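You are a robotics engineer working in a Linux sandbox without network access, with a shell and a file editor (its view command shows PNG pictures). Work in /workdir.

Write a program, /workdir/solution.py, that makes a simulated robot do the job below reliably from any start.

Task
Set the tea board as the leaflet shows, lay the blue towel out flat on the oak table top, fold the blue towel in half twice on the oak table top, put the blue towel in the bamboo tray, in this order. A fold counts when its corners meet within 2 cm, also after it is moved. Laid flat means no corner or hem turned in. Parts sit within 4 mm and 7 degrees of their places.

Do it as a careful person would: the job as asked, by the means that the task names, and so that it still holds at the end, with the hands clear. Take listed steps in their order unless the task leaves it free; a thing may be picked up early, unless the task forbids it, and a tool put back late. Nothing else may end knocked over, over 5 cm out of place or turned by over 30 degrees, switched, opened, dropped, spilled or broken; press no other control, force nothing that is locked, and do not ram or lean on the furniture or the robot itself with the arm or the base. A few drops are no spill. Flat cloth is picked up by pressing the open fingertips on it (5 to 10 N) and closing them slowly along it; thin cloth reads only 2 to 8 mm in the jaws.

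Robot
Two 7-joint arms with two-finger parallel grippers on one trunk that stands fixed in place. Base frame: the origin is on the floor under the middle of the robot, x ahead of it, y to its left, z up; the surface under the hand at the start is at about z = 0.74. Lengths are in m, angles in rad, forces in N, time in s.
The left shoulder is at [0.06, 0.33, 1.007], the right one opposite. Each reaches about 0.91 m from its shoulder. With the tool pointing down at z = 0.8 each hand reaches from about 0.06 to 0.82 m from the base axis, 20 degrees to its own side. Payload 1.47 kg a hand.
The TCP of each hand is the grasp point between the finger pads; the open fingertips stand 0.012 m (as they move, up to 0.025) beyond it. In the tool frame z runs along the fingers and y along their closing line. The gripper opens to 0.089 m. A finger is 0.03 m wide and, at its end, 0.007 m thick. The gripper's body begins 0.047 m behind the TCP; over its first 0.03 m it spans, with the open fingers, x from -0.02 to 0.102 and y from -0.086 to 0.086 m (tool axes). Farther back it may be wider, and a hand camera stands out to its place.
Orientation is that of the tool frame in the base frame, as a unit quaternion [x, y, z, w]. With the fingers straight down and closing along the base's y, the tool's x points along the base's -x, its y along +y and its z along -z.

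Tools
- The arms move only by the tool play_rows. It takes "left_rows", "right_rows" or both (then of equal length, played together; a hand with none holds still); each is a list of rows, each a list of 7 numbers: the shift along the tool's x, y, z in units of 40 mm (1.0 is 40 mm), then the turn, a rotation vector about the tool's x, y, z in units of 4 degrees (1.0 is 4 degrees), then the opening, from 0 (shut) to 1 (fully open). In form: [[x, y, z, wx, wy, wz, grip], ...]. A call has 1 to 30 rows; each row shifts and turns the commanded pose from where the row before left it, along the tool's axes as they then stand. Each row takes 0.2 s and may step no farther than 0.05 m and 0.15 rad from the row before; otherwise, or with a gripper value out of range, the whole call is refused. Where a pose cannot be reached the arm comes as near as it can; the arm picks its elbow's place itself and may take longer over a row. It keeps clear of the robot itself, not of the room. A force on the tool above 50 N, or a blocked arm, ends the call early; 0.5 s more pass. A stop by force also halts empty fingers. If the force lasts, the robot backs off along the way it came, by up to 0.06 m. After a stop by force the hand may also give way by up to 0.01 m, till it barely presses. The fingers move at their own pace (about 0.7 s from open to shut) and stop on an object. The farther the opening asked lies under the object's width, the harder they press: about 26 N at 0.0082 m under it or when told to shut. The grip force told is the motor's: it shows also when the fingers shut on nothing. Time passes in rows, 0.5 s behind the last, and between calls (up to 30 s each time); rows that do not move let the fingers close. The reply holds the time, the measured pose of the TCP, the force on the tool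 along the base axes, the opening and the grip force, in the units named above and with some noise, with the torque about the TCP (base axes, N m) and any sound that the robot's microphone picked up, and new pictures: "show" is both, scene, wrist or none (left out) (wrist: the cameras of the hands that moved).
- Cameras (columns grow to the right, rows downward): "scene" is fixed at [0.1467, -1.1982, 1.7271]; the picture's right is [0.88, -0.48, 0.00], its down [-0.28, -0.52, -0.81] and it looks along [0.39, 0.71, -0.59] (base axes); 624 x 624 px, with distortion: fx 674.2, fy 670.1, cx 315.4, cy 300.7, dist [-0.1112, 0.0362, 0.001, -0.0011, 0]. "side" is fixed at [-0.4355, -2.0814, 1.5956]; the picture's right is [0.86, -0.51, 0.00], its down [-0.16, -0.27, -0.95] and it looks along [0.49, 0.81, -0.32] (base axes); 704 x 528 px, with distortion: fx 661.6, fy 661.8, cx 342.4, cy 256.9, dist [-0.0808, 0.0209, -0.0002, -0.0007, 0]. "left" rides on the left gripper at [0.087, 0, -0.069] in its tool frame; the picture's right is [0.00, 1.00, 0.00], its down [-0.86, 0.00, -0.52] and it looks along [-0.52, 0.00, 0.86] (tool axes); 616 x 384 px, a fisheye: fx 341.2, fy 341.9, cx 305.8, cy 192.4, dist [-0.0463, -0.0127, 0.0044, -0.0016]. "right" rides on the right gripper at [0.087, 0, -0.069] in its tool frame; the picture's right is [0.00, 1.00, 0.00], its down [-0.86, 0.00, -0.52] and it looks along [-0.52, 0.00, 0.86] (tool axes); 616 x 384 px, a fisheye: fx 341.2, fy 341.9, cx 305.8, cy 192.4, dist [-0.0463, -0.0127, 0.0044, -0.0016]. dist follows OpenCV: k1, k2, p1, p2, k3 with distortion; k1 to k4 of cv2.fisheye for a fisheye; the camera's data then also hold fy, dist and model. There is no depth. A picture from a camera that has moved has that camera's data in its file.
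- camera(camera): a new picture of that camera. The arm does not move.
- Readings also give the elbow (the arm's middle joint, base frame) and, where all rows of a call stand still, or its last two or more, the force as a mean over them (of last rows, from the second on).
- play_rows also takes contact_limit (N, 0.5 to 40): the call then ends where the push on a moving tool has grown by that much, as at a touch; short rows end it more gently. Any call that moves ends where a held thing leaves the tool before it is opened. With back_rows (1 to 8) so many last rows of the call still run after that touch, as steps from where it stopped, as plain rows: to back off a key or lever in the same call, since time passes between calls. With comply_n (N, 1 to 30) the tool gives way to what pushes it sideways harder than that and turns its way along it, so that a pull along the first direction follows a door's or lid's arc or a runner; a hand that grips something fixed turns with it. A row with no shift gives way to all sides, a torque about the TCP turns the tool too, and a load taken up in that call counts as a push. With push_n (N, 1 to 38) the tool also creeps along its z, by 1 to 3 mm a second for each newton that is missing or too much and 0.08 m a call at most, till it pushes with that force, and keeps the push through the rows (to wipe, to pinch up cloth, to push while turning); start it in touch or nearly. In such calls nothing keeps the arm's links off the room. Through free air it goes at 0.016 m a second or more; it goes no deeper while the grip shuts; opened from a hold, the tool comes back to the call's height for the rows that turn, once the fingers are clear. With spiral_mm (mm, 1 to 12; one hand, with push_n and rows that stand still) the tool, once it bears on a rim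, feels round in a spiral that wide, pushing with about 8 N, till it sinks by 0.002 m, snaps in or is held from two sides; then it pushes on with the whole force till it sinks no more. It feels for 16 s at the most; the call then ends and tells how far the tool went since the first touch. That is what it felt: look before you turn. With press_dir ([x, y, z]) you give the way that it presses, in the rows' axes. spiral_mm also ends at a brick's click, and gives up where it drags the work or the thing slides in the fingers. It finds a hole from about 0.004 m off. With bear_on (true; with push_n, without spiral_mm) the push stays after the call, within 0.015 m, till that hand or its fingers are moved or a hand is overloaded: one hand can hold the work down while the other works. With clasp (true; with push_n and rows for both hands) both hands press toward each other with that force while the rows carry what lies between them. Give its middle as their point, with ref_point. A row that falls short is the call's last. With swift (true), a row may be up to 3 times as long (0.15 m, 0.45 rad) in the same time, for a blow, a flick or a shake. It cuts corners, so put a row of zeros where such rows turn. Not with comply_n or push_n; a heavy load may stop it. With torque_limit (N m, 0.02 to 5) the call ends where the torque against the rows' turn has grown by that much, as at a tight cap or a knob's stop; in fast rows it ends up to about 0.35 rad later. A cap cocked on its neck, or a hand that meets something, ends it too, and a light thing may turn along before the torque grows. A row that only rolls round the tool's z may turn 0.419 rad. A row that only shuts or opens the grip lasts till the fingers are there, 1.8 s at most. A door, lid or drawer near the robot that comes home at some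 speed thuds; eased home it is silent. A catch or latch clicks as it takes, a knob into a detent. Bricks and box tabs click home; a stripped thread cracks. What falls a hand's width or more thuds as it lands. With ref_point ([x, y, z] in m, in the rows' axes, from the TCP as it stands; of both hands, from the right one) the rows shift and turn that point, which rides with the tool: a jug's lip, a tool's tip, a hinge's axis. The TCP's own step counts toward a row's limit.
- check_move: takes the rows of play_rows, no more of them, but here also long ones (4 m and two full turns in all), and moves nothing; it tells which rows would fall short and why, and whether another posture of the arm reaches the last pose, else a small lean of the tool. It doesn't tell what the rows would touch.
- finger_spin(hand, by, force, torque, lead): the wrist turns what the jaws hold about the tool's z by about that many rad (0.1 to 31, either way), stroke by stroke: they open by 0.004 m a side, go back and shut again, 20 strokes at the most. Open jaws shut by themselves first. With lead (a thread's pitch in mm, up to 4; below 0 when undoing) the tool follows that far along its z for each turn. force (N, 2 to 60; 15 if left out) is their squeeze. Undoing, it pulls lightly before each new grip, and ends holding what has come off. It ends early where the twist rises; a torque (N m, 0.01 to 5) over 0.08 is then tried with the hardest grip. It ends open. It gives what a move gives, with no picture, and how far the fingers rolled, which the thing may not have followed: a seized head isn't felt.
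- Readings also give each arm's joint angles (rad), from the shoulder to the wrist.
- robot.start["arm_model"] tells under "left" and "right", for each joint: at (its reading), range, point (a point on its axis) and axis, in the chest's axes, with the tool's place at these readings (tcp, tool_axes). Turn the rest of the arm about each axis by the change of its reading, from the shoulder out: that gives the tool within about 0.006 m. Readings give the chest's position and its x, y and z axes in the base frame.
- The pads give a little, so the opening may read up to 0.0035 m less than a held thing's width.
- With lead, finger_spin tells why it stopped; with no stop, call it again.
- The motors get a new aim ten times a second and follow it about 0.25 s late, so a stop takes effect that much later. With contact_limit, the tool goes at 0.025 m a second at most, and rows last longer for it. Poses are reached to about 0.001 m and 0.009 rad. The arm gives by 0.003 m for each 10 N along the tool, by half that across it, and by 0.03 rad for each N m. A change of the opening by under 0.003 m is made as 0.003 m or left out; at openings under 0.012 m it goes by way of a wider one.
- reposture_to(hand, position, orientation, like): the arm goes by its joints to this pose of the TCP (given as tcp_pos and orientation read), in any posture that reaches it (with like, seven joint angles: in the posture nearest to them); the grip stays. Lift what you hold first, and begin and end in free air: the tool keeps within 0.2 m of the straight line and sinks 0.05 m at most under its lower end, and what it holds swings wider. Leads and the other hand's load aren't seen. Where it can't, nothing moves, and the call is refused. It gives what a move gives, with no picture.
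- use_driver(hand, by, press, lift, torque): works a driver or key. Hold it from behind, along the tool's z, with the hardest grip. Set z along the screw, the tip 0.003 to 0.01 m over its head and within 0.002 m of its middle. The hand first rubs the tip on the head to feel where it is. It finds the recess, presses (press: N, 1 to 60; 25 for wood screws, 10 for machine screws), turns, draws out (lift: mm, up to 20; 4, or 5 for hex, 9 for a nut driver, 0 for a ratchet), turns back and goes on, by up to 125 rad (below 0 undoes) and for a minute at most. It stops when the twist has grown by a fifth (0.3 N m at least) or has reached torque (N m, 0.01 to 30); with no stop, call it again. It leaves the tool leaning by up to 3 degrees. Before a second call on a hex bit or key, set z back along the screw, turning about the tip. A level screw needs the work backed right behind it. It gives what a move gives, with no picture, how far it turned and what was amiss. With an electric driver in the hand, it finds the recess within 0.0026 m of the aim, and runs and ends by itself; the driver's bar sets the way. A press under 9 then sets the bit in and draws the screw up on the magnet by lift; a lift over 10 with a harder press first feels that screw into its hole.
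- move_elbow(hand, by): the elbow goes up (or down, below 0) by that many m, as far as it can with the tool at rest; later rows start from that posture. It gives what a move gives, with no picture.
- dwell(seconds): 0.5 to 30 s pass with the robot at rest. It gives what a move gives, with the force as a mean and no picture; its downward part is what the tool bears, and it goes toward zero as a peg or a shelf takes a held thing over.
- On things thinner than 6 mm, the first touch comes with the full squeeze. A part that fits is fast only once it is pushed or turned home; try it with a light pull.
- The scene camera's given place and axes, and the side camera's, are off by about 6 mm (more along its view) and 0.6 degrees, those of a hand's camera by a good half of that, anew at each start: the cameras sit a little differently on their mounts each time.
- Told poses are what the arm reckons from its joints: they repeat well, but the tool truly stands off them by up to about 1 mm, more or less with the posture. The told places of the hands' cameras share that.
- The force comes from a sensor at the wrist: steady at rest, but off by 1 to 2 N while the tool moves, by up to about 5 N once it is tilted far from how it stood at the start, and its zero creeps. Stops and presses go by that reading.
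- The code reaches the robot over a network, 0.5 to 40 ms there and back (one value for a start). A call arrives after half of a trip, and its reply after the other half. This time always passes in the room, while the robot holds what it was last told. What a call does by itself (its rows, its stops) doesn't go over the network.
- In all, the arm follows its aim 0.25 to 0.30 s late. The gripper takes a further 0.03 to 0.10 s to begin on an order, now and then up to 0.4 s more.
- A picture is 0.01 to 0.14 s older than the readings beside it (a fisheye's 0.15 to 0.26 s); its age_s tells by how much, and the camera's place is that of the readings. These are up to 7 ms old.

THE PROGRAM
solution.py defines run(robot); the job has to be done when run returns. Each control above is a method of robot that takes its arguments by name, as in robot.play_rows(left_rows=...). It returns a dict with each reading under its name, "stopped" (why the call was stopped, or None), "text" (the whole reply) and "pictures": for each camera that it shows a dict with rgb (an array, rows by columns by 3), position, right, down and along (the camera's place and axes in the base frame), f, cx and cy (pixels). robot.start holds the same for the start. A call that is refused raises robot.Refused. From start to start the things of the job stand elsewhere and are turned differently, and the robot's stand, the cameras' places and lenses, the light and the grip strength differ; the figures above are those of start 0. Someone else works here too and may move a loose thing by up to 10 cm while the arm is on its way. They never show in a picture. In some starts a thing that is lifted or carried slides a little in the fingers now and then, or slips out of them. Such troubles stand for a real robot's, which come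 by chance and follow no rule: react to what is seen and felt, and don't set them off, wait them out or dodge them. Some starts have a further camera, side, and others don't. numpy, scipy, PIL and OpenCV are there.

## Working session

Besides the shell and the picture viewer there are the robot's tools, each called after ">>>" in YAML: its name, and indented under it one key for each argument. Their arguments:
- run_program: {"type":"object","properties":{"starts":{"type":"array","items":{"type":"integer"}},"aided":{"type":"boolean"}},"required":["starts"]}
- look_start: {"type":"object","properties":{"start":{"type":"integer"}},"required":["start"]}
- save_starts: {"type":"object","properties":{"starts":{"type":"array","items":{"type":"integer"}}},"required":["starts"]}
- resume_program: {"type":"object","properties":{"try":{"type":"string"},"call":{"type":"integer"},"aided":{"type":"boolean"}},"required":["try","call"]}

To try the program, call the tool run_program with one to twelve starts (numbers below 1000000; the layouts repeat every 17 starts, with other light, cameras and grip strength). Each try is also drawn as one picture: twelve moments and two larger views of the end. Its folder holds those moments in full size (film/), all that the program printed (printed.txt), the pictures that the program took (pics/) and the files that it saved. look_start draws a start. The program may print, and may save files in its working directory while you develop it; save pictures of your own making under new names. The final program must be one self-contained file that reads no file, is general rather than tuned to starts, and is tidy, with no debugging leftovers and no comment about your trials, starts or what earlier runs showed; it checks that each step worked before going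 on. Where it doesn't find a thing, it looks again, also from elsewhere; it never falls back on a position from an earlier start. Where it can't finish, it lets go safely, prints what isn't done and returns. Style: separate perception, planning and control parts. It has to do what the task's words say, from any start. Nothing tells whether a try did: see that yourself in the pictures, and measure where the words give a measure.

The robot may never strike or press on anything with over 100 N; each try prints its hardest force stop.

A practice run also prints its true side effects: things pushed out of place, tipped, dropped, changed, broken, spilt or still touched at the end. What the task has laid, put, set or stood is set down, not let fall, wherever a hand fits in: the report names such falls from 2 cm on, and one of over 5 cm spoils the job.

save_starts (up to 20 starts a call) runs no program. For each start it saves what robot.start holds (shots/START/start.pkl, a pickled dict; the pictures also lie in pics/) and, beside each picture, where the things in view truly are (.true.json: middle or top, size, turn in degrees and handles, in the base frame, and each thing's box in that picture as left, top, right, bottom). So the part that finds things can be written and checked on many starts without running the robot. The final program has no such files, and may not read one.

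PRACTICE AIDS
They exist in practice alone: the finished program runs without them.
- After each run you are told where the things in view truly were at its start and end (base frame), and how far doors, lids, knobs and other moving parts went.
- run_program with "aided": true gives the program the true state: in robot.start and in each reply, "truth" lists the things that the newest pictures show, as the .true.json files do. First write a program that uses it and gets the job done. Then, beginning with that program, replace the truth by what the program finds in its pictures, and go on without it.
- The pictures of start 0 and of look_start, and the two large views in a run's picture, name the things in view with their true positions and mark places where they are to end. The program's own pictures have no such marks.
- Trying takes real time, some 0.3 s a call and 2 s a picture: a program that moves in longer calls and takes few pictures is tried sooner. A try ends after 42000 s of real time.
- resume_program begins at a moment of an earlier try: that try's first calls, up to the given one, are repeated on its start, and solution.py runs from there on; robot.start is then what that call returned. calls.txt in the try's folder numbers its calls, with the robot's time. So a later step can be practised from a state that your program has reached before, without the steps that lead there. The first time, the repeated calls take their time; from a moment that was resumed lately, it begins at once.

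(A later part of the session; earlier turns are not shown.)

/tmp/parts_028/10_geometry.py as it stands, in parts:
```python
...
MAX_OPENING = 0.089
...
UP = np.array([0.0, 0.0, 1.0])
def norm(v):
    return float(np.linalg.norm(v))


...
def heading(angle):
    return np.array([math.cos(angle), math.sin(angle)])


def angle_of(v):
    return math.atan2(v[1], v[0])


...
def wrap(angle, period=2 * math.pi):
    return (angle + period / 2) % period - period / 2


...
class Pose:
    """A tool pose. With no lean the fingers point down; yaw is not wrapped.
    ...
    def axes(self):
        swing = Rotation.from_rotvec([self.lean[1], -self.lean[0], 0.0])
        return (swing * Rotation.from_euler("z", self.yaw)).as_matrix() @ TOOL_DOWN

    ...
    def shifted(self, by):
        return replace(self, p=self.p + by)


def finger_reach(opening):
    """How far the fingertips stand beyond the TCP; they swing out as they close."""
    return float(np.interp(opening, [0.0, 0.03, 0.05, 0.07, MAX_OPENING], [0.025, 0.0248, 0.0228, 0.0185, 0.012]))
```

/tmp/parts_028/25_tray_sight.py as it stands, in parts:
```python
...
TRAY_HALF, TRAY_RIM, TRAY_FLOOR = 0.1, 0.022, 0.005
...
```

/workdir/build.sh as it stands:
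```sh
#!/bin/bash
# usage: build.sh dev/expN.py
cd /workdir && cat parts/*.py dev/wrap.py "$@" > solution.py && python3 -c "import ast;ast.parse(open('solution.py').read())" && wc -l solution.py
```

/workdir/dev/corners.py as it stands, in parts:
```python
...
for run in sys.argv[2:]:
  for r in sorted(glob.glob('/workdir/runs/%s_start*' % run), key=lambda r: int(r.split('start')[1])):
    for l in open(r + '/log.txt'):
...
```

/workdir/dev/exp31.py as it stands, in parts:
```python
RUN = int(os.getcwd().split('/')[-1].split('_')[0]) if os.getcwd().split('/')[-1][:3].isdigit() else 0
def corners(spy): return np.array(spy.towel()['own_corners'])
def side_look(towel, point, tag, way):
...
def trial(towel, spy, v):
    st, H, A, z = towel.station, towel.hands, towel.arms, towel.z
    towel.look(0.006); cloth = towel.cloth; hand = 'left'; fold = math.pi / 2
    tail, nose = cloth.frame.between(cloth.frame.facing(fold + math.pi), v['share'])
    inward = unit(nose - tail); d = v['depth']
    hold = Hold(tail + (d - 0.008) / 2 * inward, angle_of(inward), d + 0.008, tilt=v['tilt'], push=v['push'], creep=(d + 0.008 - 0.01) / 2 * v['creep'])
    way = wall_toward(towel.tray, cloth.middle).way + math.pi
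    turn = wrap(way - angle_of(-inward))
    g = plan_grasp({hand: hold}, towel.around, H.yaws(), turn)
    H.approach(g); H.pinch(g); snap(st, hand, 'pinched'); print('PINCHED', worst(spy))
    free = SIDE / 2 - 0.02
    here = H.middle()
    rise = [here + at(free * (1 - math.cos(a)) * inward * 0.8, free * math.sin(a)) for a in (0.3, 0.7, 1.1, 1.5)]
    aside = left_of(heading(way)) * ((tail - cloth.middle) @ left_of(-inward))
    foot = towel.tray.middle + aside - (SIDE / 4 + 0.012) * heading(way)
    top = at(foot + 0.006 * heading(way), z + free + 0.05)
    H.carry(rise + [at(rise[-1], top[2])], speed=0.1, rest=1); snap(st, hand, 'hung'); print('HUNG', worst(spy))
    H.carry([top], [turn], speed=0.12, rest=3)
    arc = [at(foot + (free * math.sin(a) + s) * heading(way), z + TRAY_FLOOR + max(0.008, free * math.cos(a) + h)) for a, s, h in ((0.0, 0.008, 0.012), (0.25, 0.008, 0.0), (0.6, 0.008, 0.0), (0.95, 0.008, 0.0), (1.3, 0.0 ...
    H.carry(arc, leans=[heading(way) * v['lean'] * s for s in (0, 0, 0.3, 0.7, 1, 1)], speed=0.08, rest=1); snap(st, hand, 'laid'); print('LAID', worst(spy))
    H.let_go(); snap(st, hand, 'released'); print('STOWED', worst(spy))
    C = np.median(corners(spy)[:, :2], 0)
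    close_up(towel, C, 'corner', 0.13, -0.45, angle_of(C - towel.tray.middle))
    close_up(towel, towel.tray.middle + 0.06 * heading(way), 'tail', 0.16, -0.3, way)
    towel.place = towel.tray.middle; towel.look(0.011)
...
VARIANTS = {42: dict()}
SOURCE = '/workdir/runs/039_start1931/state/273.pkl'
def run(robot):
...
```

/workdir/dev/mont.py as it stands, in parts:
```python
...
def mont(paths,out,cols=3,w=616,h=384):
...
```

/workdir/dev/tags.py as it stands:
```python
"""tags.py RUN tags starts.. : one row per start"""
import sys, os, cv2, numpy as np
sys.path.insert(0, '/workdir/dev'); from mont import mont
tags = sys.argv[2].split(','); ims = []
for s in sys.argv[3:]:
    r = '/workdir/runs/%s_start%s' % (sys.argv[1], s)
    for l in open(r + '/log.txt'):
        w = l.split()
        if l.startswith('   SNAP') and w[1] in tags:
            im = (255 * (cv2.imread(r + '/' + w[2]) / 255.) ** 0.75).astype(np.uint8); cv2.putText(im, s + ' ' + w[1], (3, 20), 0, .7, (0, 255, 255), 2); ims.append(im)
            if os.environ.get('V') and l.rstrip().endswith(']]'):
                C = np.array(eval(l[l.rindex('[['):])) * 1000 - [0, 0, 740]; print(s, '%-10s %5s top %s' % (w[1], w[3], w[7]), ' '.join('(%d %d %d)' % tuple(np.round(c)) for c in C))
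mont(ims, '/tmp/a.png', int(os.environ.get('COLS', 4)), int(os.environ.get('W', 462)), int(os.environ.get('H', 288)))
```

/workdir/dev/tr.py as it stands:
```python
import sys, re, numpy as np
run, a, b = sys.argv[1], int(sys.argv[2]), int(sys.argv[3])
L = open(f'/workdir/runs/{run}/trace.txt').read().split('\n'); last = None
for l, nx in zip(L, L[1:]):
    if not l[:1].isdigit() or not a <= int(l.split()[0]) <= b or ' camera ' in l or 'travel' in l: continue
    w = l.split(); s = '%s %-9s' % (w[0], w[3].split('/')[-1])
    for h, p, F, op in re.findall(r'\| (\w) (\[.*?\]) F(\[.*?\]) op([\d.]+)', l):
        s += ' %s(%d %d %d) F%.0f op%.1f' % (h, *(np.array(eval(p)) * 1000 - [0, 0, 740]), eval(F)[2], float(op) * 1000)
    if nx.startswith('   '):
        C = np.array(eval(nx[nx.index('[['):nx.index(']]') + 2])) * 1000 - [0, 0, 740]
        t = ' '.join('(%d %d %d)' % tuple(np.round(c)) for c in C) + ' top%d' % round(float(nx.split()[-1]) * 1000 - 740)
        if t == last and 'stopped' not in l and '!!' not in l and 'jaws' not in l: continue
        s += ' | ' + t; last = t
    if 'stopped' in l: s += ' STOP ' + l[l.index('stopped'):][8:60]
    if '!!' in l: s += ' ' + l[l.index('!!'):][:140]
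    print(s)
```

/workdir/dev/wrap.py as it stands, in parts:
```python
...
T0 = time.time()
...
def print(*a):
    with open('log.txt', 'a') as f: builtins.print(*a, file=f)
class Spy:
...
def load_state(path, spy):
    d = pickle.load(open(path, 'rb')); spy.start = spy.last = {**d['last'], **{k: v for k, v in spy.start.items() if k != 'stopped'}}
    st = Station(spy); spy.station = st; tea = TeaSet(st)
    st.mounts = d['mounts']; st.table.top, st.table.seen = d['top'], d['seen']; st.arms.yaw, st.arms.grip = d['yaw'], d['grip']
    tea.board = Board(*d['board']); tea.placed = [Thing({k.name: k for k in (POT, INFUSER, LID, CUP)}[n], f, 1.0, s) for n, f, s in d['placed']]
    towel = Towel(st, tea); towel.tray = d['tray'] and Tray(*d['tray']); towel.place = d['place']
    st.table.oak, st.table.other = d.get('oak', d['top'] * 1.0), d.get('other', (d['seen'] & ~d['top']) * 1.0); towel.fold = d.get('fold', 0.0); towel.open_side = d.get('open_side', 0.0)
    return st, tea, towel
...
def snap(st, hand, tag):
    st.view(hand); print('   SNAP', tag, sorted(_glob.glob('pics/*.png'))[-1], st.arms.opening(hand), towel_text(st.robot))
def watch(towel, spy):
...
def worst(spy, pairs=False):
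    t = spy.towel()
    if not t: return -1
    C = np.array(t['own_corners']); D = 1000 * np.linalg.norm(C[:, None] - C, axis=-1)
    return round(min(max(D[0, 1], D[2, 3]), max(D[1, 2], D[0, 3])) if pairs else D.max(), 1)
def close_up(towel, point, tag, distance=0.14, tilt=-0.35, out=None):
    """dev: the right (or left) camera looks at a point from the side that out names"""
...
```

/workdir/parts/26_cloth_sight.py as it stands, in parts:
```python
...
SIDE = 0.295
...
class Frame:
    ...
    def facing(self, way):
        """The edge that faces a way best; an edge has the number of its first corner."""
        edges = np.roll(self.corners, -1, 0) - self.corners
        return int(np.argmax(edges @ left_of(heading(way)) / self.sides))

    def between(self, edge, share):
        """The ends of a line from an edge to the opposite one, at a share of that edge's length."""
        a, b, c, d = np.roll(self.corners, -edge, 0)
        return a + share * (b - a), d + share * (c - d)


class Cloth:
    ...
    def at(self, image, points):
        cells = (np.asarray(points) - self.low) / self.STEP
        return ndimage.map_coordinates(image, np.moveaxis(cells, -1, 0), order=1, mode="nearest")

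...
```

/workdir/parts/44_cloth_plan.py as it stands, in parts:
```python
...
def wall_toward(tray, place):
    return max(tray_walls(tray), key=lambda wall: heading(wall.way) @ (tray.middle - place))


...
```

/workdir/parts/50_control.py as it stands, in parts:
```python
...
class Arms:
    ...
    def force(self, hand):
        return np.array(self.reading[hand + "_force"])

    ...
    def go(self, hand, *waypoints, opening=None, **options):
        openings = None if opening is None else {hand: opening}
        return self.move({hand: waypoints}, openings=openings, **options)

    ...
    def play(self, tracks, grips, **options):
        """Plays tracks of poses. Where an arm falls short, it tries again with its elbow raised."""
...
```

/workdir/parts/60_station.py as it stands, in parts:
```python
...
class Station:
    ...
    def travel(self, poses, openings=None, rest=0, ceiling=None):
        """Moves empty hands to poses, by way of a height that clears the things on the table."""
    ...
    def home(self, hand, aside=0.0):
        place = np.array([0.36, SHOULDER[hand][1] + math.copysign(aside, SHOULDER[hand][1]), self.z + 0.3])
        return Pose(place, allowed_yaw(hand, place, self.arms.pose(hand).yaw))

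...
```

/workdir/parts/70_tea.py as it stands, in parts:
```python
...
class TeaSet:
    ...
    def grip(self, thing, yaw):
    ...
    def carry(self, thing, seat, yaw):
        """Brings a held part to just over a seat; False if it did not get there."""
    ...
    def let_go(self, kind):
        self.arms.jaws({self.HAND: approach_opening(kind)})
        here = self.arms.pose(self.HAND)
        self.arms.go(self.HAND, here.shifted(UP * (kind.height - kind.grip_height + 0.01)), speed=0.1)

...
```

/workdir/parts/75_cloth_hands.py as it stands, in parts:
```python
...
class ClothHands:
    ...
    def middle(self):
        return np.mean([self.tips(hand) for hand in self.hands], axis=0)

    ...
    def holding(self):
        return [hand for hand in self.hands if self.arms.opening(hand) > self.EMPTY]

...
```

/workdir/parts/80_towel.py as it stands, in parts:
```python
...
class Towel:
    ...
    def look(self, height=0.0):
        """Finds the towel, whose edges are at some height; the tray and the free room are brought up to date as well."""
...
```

View /tmp/a.png

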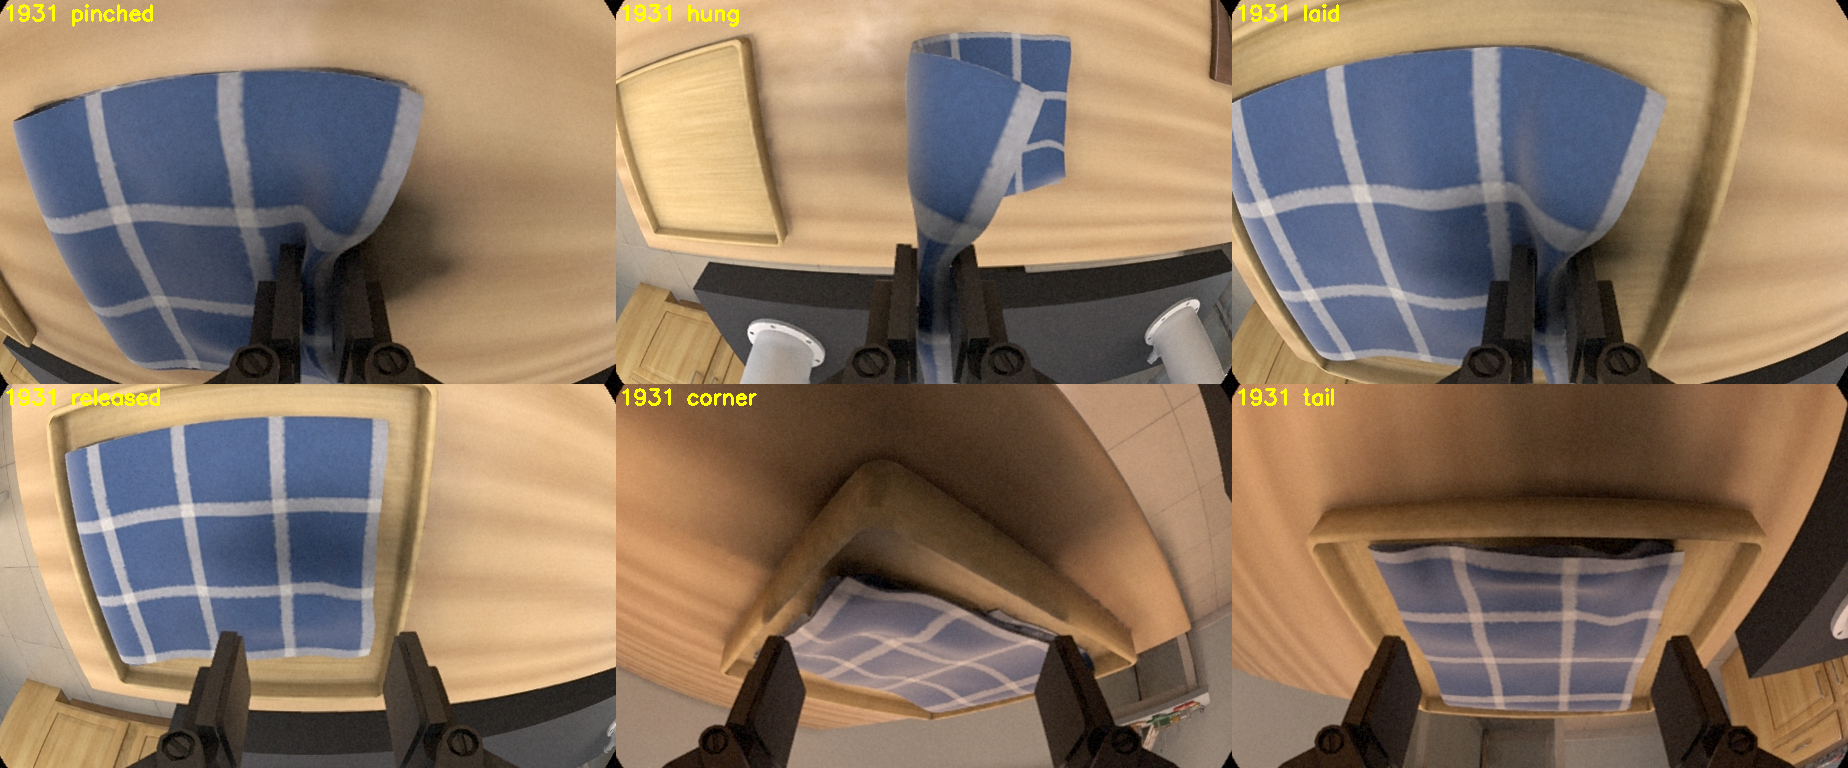

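```bash
cd /workdir && cat > dev/shifts.py <<'E'
"""shifts.py RUN.. : corners after fold 2 and after the stow, relative to the lowest corner, bottom to top"""
import sys, glob, numpy as np
def C(l): return np.array(eval(l[l.rindex('[['):])) * 1000 - [0, 0, 740]
for run in sys.argv[1:]:
    for r in sorted(glob.glob('/workdir/runs/%s_start*' % run)):
        a = f1 = None
        for l in open(r + '/log.txt'):
            if l.startswith('FOLD1') and '[[' in l: f1 = C(l)
            if l.startswith('FOLD2') and '[[' in l: a = C(l)
            if l.startswith('STOWED') and '[[' in l and a is not None:
                b = C(l)
                if f1 is not None:
                    far = np.argsort(f1[:, 1]); B = sorted(far[:2], key=lambda i: f1[i, 2]); A = sorted(far[2:], key=lambda i: -f1[i, 2]); o = B + A
                else: o = np.argsort(a[:, 2])
                f = lambda c: ' '.join('c%d(%3d %3d %2d)' % (i, *(c[i, :2] - c[o[0], :2]), c[i, 2]) for i in o)
                D = lambda c: np.linalg.norm(c[:, None] - c, axis=-1).max()
                print(r[-14:].split('/')[-1], 'table %4.1f' % D(a), f(a), '| tray %4.1f' % D(b), f(b - [0, 0, 5]))
E
python3 dev/shifts.py 028 038 039
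```

```text
028_start408 table 18.7 c0(  0   0  2) c1(  2   1  4) c2( -9  16  2) c3(  1   4  1) | tray 12.4 c0(  0   0  3) c1(  2   2  5) c2( -7  10  2) c3(  1   2  1)
028_start444 table  9.9 c1(  0   0 10) c2( -4   1 11) c3( -3   8  5) c0(  2   1  8) | tray  7.3 c1(  0   0 10) c2( -3   1 11) c3( -2   5  5) c0(  3   0  7)
028_start444 table 46.3 c1(  0   0  4) c0(-15  17  1) c3( 14  44  1) c2(  3   2  3) | tray 28.1 c1(  0   0  4) c0(-20  16  1) c3(  0  14  1) c2(  3   0  3)
028_start500 table 57.3 c2(  0   0 21) c1(  1   5 18) c0(  1 -25  1) c3( 25  27  1) | tray 35.6 c2(  0   0 20) c1(  2   2 18) c0(  8 -30 10) c3( -4   3  4)
028_start519 table 37.8 c2(  0   0  2) c3(-16  15  6) c1( 11   0  1) c0(-19  23  1) | tray 35.2 c2(  0   0  3) c3(-15  17  6) c1( 10   0  1) c0(-19  20  1)
028_start538 table 33.3 c1(  0   0  4) c2( -7   3  3) c3(  5   7  1) c0( 11 -25  1) | tray 35.2 c1(  0   0  4) c2( -6   2  4) c3(  7   1  1) c0( 14 -27  3)
028_start556 table 16.7 c0(  0   0  1) c1(  1   0  7) c2(-10  11  1) c3( -3   2  1) | tray 14.1 c0(  0   0  2) c1(  2   2  9) c2( -8   8  1) c3( -2   1  1)
038_start1615 table 14.5 c2(  0   0  2) c1(  0   6  3) c0(  5   2 13) c3(  7   4 14) | tray 18.1 c2(  0   0  2) c1( -2   7  4) c0(  0  10  9) c3(  3  16 10)
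038_start1633 table 22.3 c1(  0   0  1) c2( -6  -4  1) c3( 13 -14  7) c0(  4 -10 16) | tray 20.0 c1(  0   0  1) c2( -6   1  1) c3( -3   3 11) c0( -8  13 14)
038_start1669 table 29.1 c1(  0   0  1) c2( -1   0  3) c3( 20   3  4) c0(  0  14 22) | tray 32.6 c1(  0   0  1) c2( -1   1  2) c3(  8  13  8) c0( -5  26 20)
038_start1688 table  9.5 c1(  0   0  3) c2( -6   2  8) c3(  2  -3  7) c0(  2  -3  9) | tray  8.6 c1(  0   0  4) c2( -5   2  8) c3( -3  -2  9) c0( -4  -3 11)
038_start1781 table 34.3 c3(  0   0  1) c2(  6   6  3) c1( 28   8 11) c0( -5  -1  9) | tray 33.2 c3(  0   0  1) c2(  7   1  4) c1( 25  16 14) c0( -5   2 11)
038_start1799 table 19.1 c0(  0   0  1) c1( -3  11 11) c2(  5   1 18) c3( -2   6 19) | tray 29.3 c0(  0   0  1) c1( -3  26 11) c2( -1  19 15) c3( -3  25 16)
039_start1836 table 22.7 c2(  0   0  2) c1(  4   3  1) c3(  5  -5 17) c0(  0  -7 21) | tray 26.6 c2(  0   0  4) c1(  3   3  2) c3( 10   5 22) c0(-11  20 17)
039_start1855 table 10.2 c1(  0   0  1) c2( -3  -3  2) c3( -4  -6  7) c0( -5  -4  9) | tray 25.6 c1(  0   0  4) c2(-11  12  1) c3(-18  12  6) c0(-21  14  8)
039_start1893 table 33.6 c2(  0   0  1) c1( -6   2  6) c0( -6 -14  4) c3( 15   6 21) | tray 35.9 c2(  0   0  1) c1( -5   1  4) c0( -6 -14  5) c3( 15  11 20)
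039_start1931 table 14.5 c1(  0   0  1) c2(  0  -4  2) c3(  5  -8 12) c0(  1  -5 12) | tray 24.2 c1(  0   0  1) c2( -1  -2  2) c3( -6  14 14) c0( -9  18 13)
039_start1950 table 14.4 c0(  0   0  1) c1( -5   1  3) c2( -5  -9 11) c3( -3   1 15) | tray 23.7 c0(  0   0  1) c1( -5   0  3) c2( -7  -4 12) c3( -9  16 16)
039_start1950 table 21.3 c3(  0   0  1) c0( -6   6 14) c2(  3   1 15) c1( 11  -3 19) | tray 24.4 c3(  0   0  1) c0( -5   5 15) c2(  0  23  9) c1( 12  10 18)
039_start1969 table 13.6 c1(  0   0  1) c2( -4  -2  2) c3(  5  -4 12) c0(  1   4 11) | tray 38.5 c1(  0   0 13) c2( -4  -1 17) c3(  6  15 17) c0(-10  36  8)
039_start2009 table 35.0 c2(  0   0  1) c1(-32   1  6) c0(-30 -17  7) c3(-10  -5 25) | tray 31.1 c2(  0   0  1) c1(-30   1  9) c0(-24  -9 14) c3( -9  11 26)
```

```bash
cd /workdir && python3 - <<'E'
import cv2, sys, numpy as np
sys.path.insert(0,'dev'); from mont import mont
ims=[]
for r in ['038_start1615','038_start1633','038_start1669','038_start1688','038_start1799','039_start1931']:
    for l in open('runs/%s/log.txt'%r):
        w=l.split()
        if l.startswith('   SNAP') and w[1] in ('2corner','2cornerA','2cornerB'):
            im=cv2.imread('runs/%s/%s'%(r,w[2])); im=(255*(im/255.)**0.65).astype(np.uint8)[::-1,::-1][30:250,60:556].copy()
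            cv2.putText(im,r[-4:]+' '+w[1],(3,14),0,.5,(0,255,255),1); ims.append(im)
mont(ims,'/tmp/a.png',3,640,284)
E
```

```text
(no output)
```

View /tmp/a.png

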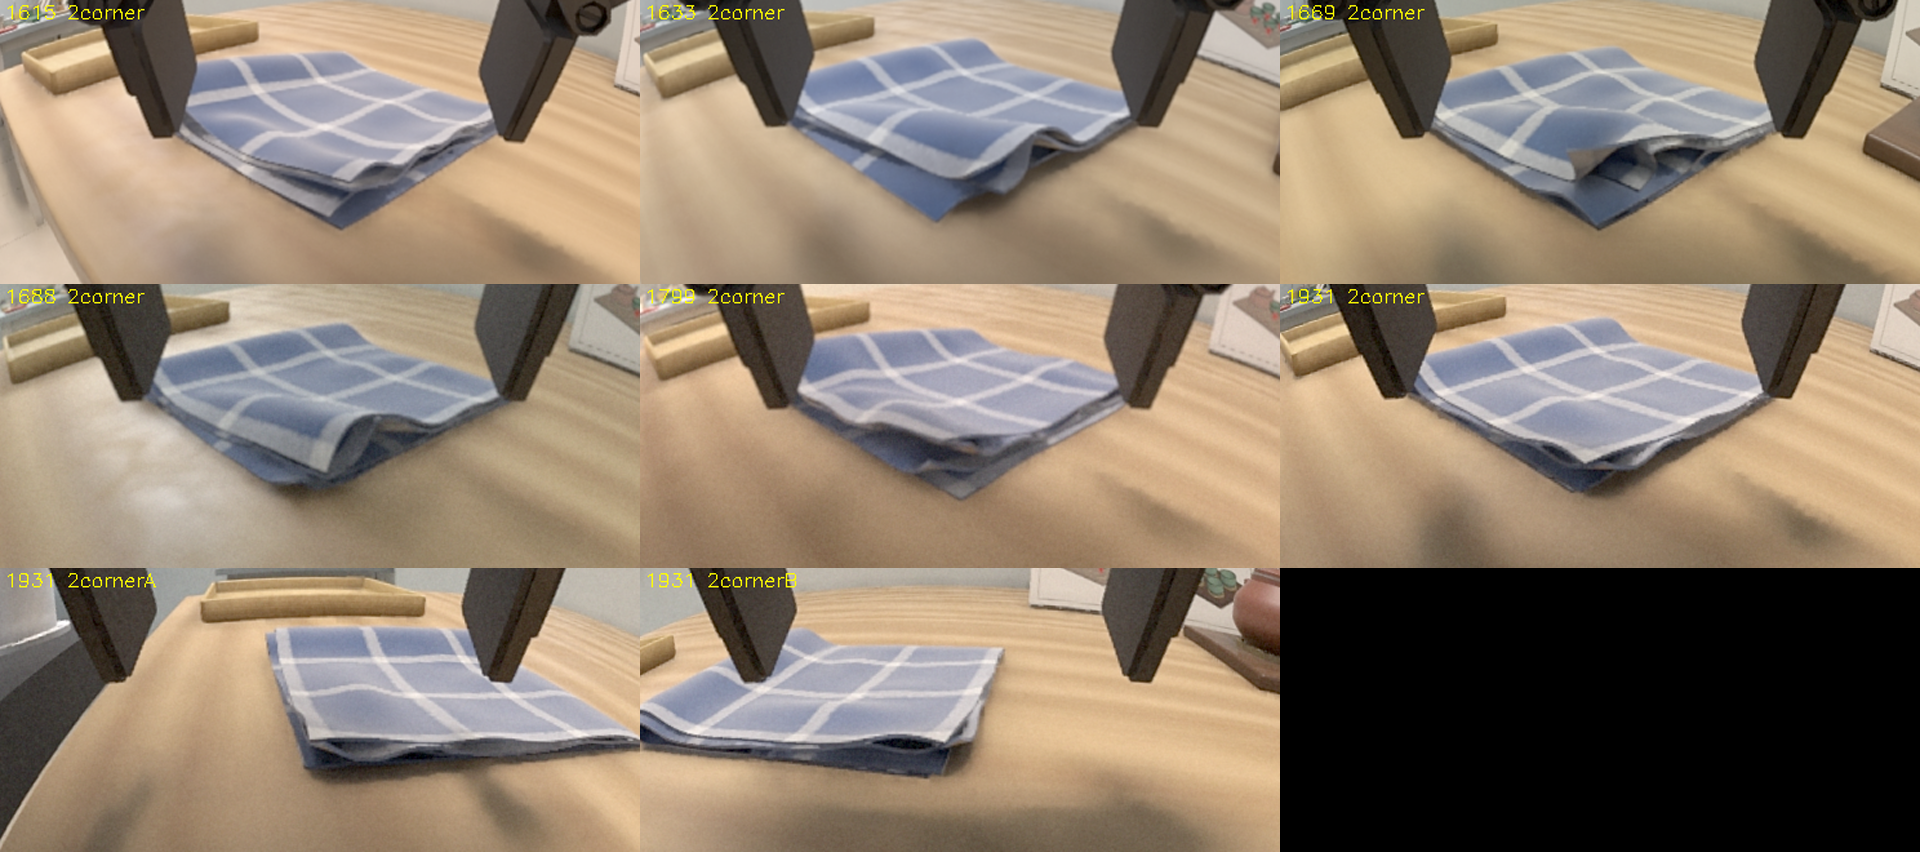

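```bash
cd /workdir && grep -n "class TrayLay" -A28 old/parts_033/44_cloth_plan.py | cut -c1-170; grep -n "def stow" -A32 old/parts_033/80_towel.py | cut -c1-170;  grep -n "def hand_boxes" -B2 -A28 parts/40_plan.py | cut -c1-170; ls old
```

```text
215:    def stow(self):
216-        hands, wall, hand = self.hands, self.wall, self.stower
217-        over = wall.scoop_pose(wall.way_under()[0] + self.z * UP, self.stow_yaw, wall.SCOOP_OPENING)
218-        done = self.station.travel({hand: over, OTHER[hand]: self.station.home(OTHER[hand], hands.ASIDE)},
219-                                   {hand: wall.SCOOP_OPENING}, rest=1, ceiling=0.15)
220-        if done:
221-            self.station.view(hand)
222-            done = hands.scoop(hand, wall) and hands.draw(wall, wall.way_in(), (0.7, 0.6, 0.5))
223-            hands.let_go(wall.way)
224-        self.place = self.tray.middle
225-        self.look(TRAY_FLOOR + 0.004)
226-        return done and self.is_folded(SIDE / 2, SIDE / 2, 0.009) and self.tray.beyond(self.cloth.outline).max() < 0
227-
228-    def is_folded(self, length, width, leeway):
229-        return self.cloth.misfit(length, width) < self.leeway(leeway)
26-
27-
28:def hand_boxes(opening):
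29-    """The hand as boxes (low and high corner) in the tool's frame, for its side toward +y."""
30-    tip, half = finger_reach(opening), opening / 2
31-    return np.array([[[-0.015, half, tip - 0.014], [0.015, half + 0.007, tip]],
32-                     [[-0.015, half, tip - 0.036], [0.015, half + 0.011, tip - 0.014]],
33-                     [[-0.018, half, -0.047], [0.018, half + 0.03, tip - 0.036]],
34-                     [[-0.02, 0.0, -0.08], [0.04, max(0.06, half + 0.042), -0.047]],
35-                     [[0.04, 0.0, -0.12], [0.112, 0.027, -0.047]],
36-                     [[-0.07, 0.0, -0.26], [0.06, 0.06, -0.08]]])
37-
38-
39-def hand_room(pose, opening, clutter):
40-    """The least distance between the hand and any of the points."""
41-    local = (clutter[np.linalg.norm(clutter[:, :2] - pose.p[:2], axis=1) < 0.22] - pose.p) @ pose.axes
42-    local[:, 1] = abs(local[:, 1])
43-    boxes = hand_boxes(opening)
44-    outside = np.maximum(boxes[:, 0] - local[:, None], local[:, None] - boxes[:, 1])
45-    gaps = np.linalg.norm(np.maximum(outside, 0), axis=-1) + np.minimum(outside.max(-1), 0)
46-    return float(gaps.min(initial=0.1))
47-
48-
49-def yaw_range(hand, place):
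50-    """The yaws that the last joint allows with some to spare, over a place."""
51-    bearing = angle_of(place[:2] - SHOULDER[hand][:2])
52-    return (bearing - 6.0, bearing - 0.2) if hand == "right" else (bearing + 0.2, bearing + 6.0)
53-
54-
55-def allowed_yaw(hand, place, wish):
56-    return float(np.clip(wish, *yaw_range(hand, place)))
parts_028
parts_029
parts_030
parts_031
parts_032
parts_033
parts_037
parts_038
```

```bash
cd /workdir && grep -n "def way_under" -B14 -A24 old/parts_033/44_cloth_plan.py | cut -c1-170; grep -n "def scoop" -A22 old/parts_033/75_cloth_hands.py | cut -c1-170
```

```text
385-        """The fingertips' way from the end of the lay onto the rim."""
386-        return self.places((-0.025, TRAY_RIM + 0.016), (0.008, TRAY_RIM + 0.016), (0.014, TRAY_RIM + 0.009))
387-
388-    def way_in(self):
389-        """The fingertips' way from the rim to where the towel lies in the middle of the tray."""
390-        end = TRAY_HALF + 0.005 + SIDE / 4 - self.SCOOPED
391-        return self.places((0.02, 0.05), (end - 0.025, 0.05), (end, TRAY_FLOOR + 0.016))
392-
393-    def scoop_pose(self, tip, yaw, opening):
394-        """The leaning hand with the inner edge of its lower fingertip at a place."""
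395-        pose = Pose(tip, yaw, self.lean(self.SCOOP_LEAN))
396-        across = at(-heading(self.way) * math.cos(self.SCOOP_LEAN), math.sin(self.SCOOP_LEAN))
397-        return pose.shifted(opening / 2 * across - finger_reach(opening) * pose.axes[:, 2])
398-
399:    def way_under(self):
400-        """The lower fingertip's way down into the tray, under the spine and up with it."""
401-        return self.places((0.065, 0.07), (0.052, 0.022), (0.05, 0.013), (0.022, 0.013), (0.012, 0.02), (0.005, 0.029))
402-
403-
404-def tray_walls(tray):
405-    return [Wall(tray.middle - (TRAY_HALF + 0.0025) * heading(way), way) for way in tray.yaw + np.arange(4) * math.pi / 2]
406-
407-
408-def lay_before(wall, hand, around):
409-    """The lay that ends before a wall, with as long a slide as there is room for. Its merit
410-    is zero if the longest one fits, and the arm reaches all the way."""
411-    def rated(slide):
412-        lay = wall.lay(slide)
413-        lying, dragged = (lay.middle + turned(plane_grid((-back, -SIDE / 4), (SIDE / 4, SIDE / 4 + 0.001), SIDE / 12), wall.way)
414-                          for back in (SIDE / 4 + 0.03, slide + 0.06))
415-        room = min(around.room_at(lying).min() - 0.008, around.room_at(dragged).min() + 0.01, around.inland_at(lay.track()[0]) - 0.03)
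416-        reaches = [norm(place[:2] + swing * heading(wall.way) - SHOULDER[hand][:2])
417-                   for place, swing in ((lay.track()[0], 0.0), (wall.foot, 0.16), (wall.way_in()[-1], 0.13))]
418-        return replace(lay, merit=4 * min(room, 0.0) + min(0.0, 0.68 - max(reaches)) + min(0.0, min(reaches) - 0.27)
419-                       + 0.3 * (slide - 0.16))
420-
421-    return max(map(rated, (0.16, 0.13, 0.1, 0.075)), key=lambda lay: lay.merit)
422-
423-
75:    def scoop(self, hand, wall):
76-        """Slips the lower finger under the spine that rests on a wall, and shuts the upper one on it."""
77-        self.hands, yaw = [hand], self.arms.pose(hand).yaw
78-        way = wall.way_under() + self.z * UP
79-        poses = [wall.scoop_pose(tip, yaw, wall.SCOOP_OPENING) for tip in way]
80-        return (self.arms.go(hand, poses[1], speed=0.08) and self.arms.go(hand, *poses[2:], speed=0.025, contact_limit=6)
81-                and self.arms.jaws({hand: 0.0}, rows=7, after=2, shifts={hand: wall.scoop_pose(way[-1], yaw, 0.004).p - poses[-1].p})
82-                and self.arms.opening(hand) > self.FIRM)
83-
84-    def smooth(self, grasp):
85-        """Presses the shut fingertips on the cloth and opens them, which draws out a crease."""
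86-        (hand, hold), = grasp.holds.items()
87-        if self.touch_down({hand: replace(hold, opening=0.0).pose(grasp.yaws[hand], self.z)}):
88-            self.arms.jaws({hand: hold.opening}, rows=round(hold.opening / 0.008), before=3, after=1, push_n=5)
89-        self.lift_off()
90-
91-    def carry(self, way, turns=None, leans=None, slack=0.0, speed=0.2, **options):
92-        """Takes the point between the fingertips along a way; turns and leans, if given, are the
93-        hands' at each stop. True if it got there with the cloth in all hands."""
94-        paths = {}
95-        for hand in self.hands:
96-            offset, yaw = (self.tips(hand) - self.middle())[:2], self.arms.pose(hand).yaw
97-            paths[hand] = [fingertips_at(hand, place + at(turned(offset - slack / 2 * unit(offset), turn), 0.0), yaw + turn, lean)
```

```bash
cd /workdir && cat > dev/exp32.py <<'E'
RUN = int(os.getcwd().split('/')[-1].split('_')[0]) if os.getcwd().split('/')[-1][:3].isdigit() else 0
def corners(spy): return np.array(spy.towel()['own_corners'])
def under(tip, way, yaw, lean, opening):
    pose = Pose(tip, yaw, -lean * heading(way))
    return pose.shifted(opening / 2 * at(-heading(way) * math.cos(lean), math.sin(lean)) - finger_reach(opening) * pose.axes[:, 2])
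def trial(towel, spy, v):
    st, H, A, z = towel.station, towel.hands, towel.arms, towel.z
    towel.look(0.006); cloth = towel.cloth; hand = 'left'; fold = math.pi / 2
    nose, tail = cloth.frame.between(cloth.frame.facing(fold), 0.5); way = angle_of(nose - tail); u = heading(way)
    if v['look']:
        end = cloth.frame.between(cloth.frame.facing(fold), 1.0)[0]; other = cloth.frame.between(cloth.frame.facing(fold), 0.0)[0]
        print('nose', nose, end, other)
        close_up(towel, end - 0.005 * u, 'nose', 0.125, -0.55, angle_of(end - other))
    yaw = math.pi + wrap(way + math.pi / 2 - math.pi, math.pi); L, op = v['lean'], v['opening']
    low = 0.007 * math.sin(L)
    first = under(at(nose + v['before'] * u, z + low), way, yaw, L, op)
    st.travel({hand: first.shifted(0.05 * UP), 'right': st.home('right', 0.22)}, {hand: op}, rest=1, ceiling=0.15); H.hands = [hand]
    A.go(hand, first.shifted(0.008 * UP), speed=0.08)
    A.go(hand, first.shifted(-0.003 * UP), speed=0.01, contact_limit=2.5)
    dz = A.pose(hand).p[2] - first.p[2]; print('touch', dz, A.force(hand))
    dz += v['hover']
    widths = np.linspace(op, 0.0, v['rows'] + 1)
    ahead = lambda w: v['before'] - (v['before'] + v['depth']) * min(1.0, (op - w) / (op - v['gap']))
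    track = [A.pose(hand)] + [under(at(nose + ahead(w) * u, z + low + dz), way, yaw, L, max(w, 0.005)) for w in widths]
    track += track[-1:] * 2
    A.play({hand: track}, {hand: [float(w / MAX_OPENING) for w in widths] + [0.0, 0.0]}); A.grip[hand] = 0.0
    print('force', A.force(hand)); snap(st, hand, 'pinched'); print('PINCHED', worst(spy))
    wall = wall_toward(towel.tray, cloth.middle); end = TRAY_HALF + 0.006 + SIDE / 4 - v['held']
    here = H.middle()
    places = np.vstack([here + at(0.012 * u, 0.012) - z * UP, wall.places((-0.04, 0.04), (0.02, 0.046), (end - 0.025, 0.044), (end, TRAY_FLOOR + 0.014))]) + z * UP
    turn = wrap(wall.way - way)
    H.carry(places[:2], [0, turn], [-L * u, -0.7 * heading(wall.way)], speed=0.08, rest=1); snap(st, hand, 'hung'); print('HUNG', worst(spy))
    if H.holding():
        H.carry(places[2:], leans=[-k * heading(wall.way) for k in (0.7, 0.6, 0.5)], speed=0.08, rest=1); snap(st, hand, 'laid'); print('LAID', worst(spy))
    H.let_go(wall.way); snap(st, hand, 'released'); print('STOWED', worst(spy))
BASE = dict(look=False, lean=0.55, opening=0.04, before=0.012, depth=0.014, gap=0.008, rows=9, hover=0.0006, held=0.012)
VARIANTS = {43: dict(look=True)}
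SOURCE = '/workdir/runs/039_start1931/state/273.pkl'
def run(robot):
    spy = Spy(robot)
    st, tea, towel = load_state(SOURCE, spy)
    spy.cloth = True; watch(towel, spy)
    try:
        v = {**BASE, **VARIANTS.get(RUN, {})}; print('VARIANT', v)
        trial(towel, spy, v)
    except Exception as e:
        print(traceback.format_exc()); builtins.print('FAILED', repr(e))
    print('real', time.time() - T0)
E
./build.sh dev/exp32.py
```

```text
2559 solution.py
```

>>> resume_program:
  try: "039_start1931"
  call: 273
  aided: true

```text
start 1931: the program ran to its end; ended at 533 s after 16 calls; force stops 0; side effects: none; picture: runs/043_start1931/film.png
truly, at the start (base frame, m): tea board middle [0.555, -0.304, 0.748], turned -86.0 degrees; clay teapot middle [0.37, -0.434, 0.772], turned 88.0 degrees; tea infuser middle [0.328, -0.306, 0.759], turned -113.0 degrees; teapot lid middle [0.319, 0.04, 0.756], turned 77.0 degrees; tea cup middle [0.302, -0.123, 0.76], turned -64.0 degrees; tea cup middle [0.528, -0.071, 0.76], turned 135.0 degrees; tea cup middle [0.282, -0.202, 0.76], turned -83.0 degrees; tea cup middle [0.388, -0.216, 0.76], turned -105.0 degrees; blue towel middle [0.456, 0.087, 0.758], its own corners [[0.495, 0.136, 0.748], [0.493, 0.02, 0.741], [0.335, 0.015, 0.751], [0.443, 0.21, 0.741]], 34% lying open; oak table top top [0.565, 0.01, 0.74], turned -90.0 degrees; cloth tray top [0.38, 0.36, 0.745], turned -90.0 degrees; bamboo tray middle [0.38, 0.36, 0.751], turned -90.0 degrees; tea set leaflet middle [0.765, -0.234, 0.873], turned -92.0 degrees
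truly, at the end (base frame, m): tea board middle [0.555, -0.304, 0.748], turned -86.0 degrees; clay teapot middle [0.551, -0.236, 0.784], turned -86.0 degrees; tea infuser middle [0.551, -0.236, 0.799], turned -114.0 degrees; teapot lid middle [0.551, -0.237, 0.827], turned 76.0 degrees; tea cup middle [0.52, -0.329, 0.772], turned -63.0 degrees; tea cup middle [0.593, -0.325, 0.772], turned 135.0 degrees; tea cup middle [0.524, -0.394, 0.772], turned -84.0 degrees; tea cup middle [0.596, -0.389, 0.772], turned -102.0 degrees; blue towel middle [0.378, 0.38, 0.749], its own corners [[0.308, 0.313, 0.758], [0.311, 0.311, 0.746], [0.31, 0.308, 0.748], [0.313, 0.309, 0.76]], 27% lying open; oak table top top [0.565, 0.01, 0.74], turned -90.0 degrees; cloth tray top [0.38, 0.377, 0.745], turned -90.0 degrees; bamboo tray middle [0.38, 0.377, 0.751], turned -90.0 degrees
```

```bash
cd /workdir && cut -c1-130 runs/043_start1931/log.txt; V=1 COLS=3 W=616 H=384 python3 dev/tags.py 043 nose,pinched,hung,laid,released 1931; python3 dev/tr.py 043_start1931 1 24 | cut -c1-200
```

```text
VARIANT {'look': True, 'lean': 0.55, 'opening': 0.04, 'before': 0.012, 'depth': 0.014, 'gap': 0.008, 'rows': 9, 'hover': 0.0006, '
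LOOK call 2 t 506 real 7 area 0.25 whole 1 open 0 flat 0 sides [151 144 146 148] gaps [4 4 1 0] rag 4 | open 0.26 top 0.757  d01 1
nose [0.3996 0.1359] [0.3257 0.1372] [0.4736 0.1346]
   SNAP nose pics/320_right.png 0.0889 open 0.26 top 0.757  d01 12 d12 4 d23 12 d30 5 d02 10 d13 14 [[0.327, -0.011, 0.752], [0.32
touch -0.0006026388061439736 [-1.3  0.4  1.5]
force [-1.6 -0.2  3.4]
   SNAP pinched pics/325_left.png 0.0038 open 0.25 top 0.757  d01 11 d12 4 d23 12 d30 5 d02 9 d13 15 [[0.327, -0.013, 0.751], [0.3
PINCHED 14.8
   SNAP hung pics/327_left.png 0.0038 open 0.23 top 0.786  d01 10 d12 4 d23 12 d30 7 d02 8 d13 15 [[0.31, 0.095, 0.75], [0.31, 0.0
HUNG 14.8
   SNAP laid pics/329_left.png 0.0038 open 0.25 top 0.766  d01 13 d12 4 d23 12 d30 7 d02 11 d13 13 [[0.308, 0.297, 0.758], [0.311,
LAID 13.5
   SNAP released pics/333_left.png 0.0301 open 0.27 top 0.761  d01 13 d12 4 d23 12 d30 7 d02 11 d13 14 [[0.308, 0.313, 0.758], [0.
STOWED 14.3
real 253.00352358818054
1931 nose       0.0889 top 0.757 (327 -11 12) (326 -6 1) (326 -10 2) (331 -14 12)
1931 pinched    0.0038 top 0.757 (327 -13 11) (326 -8 1) (326 -12 2) (330 -17 12)
1931 hung       0.0038 top 0.786 (310 95 10) (310 99 1) (310 95 2) (314 90 12)
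1931 laid       0.0038 top 0.766 (308 297 18) (311 295 6) (309 292 8) (313 292 19)
1931 released   0.0301 top 0.761 (308 313 18) (311 311 6) (310 308 8) (313 309 20)
6 _call     l(399 143 42) F0 op39.5 | (327 -11 12) (326 -6 1) (326 -10 2) (331 -14 12) top17
7 _call     l(399 143 33) F2 op39.5 | (327 -11 12) (326 -6 1) (326 -10 2) (331 -14 12) top17 STOP in row 6 (left hand): the force on the tool changed 
8 _call     l(400 132 27) F3 op3.8 | (327 -13 11) (326 -8 1) (326 -12 2) (330 -17 12) top17
10 _call     l(380 236 58) F0 op3.8 | (310 95 10) (310 99 1) (310 95 2) (314 90 12) top46
12 _call     l(378 440 40) F0 op3.8 | (308 297 18) (311 295 6) (309 292 8) (313 292 19) top26
14 _call     l(378 439 41) F3 op29.7 | (308 301 18) (311 299 6) (310 296 8) (313 296 19) top21
15 _call     l(379 474 110) F0 op30.1 | (308 313 18) (311 311 6) (310 308 8) (313 309 20) top21
```

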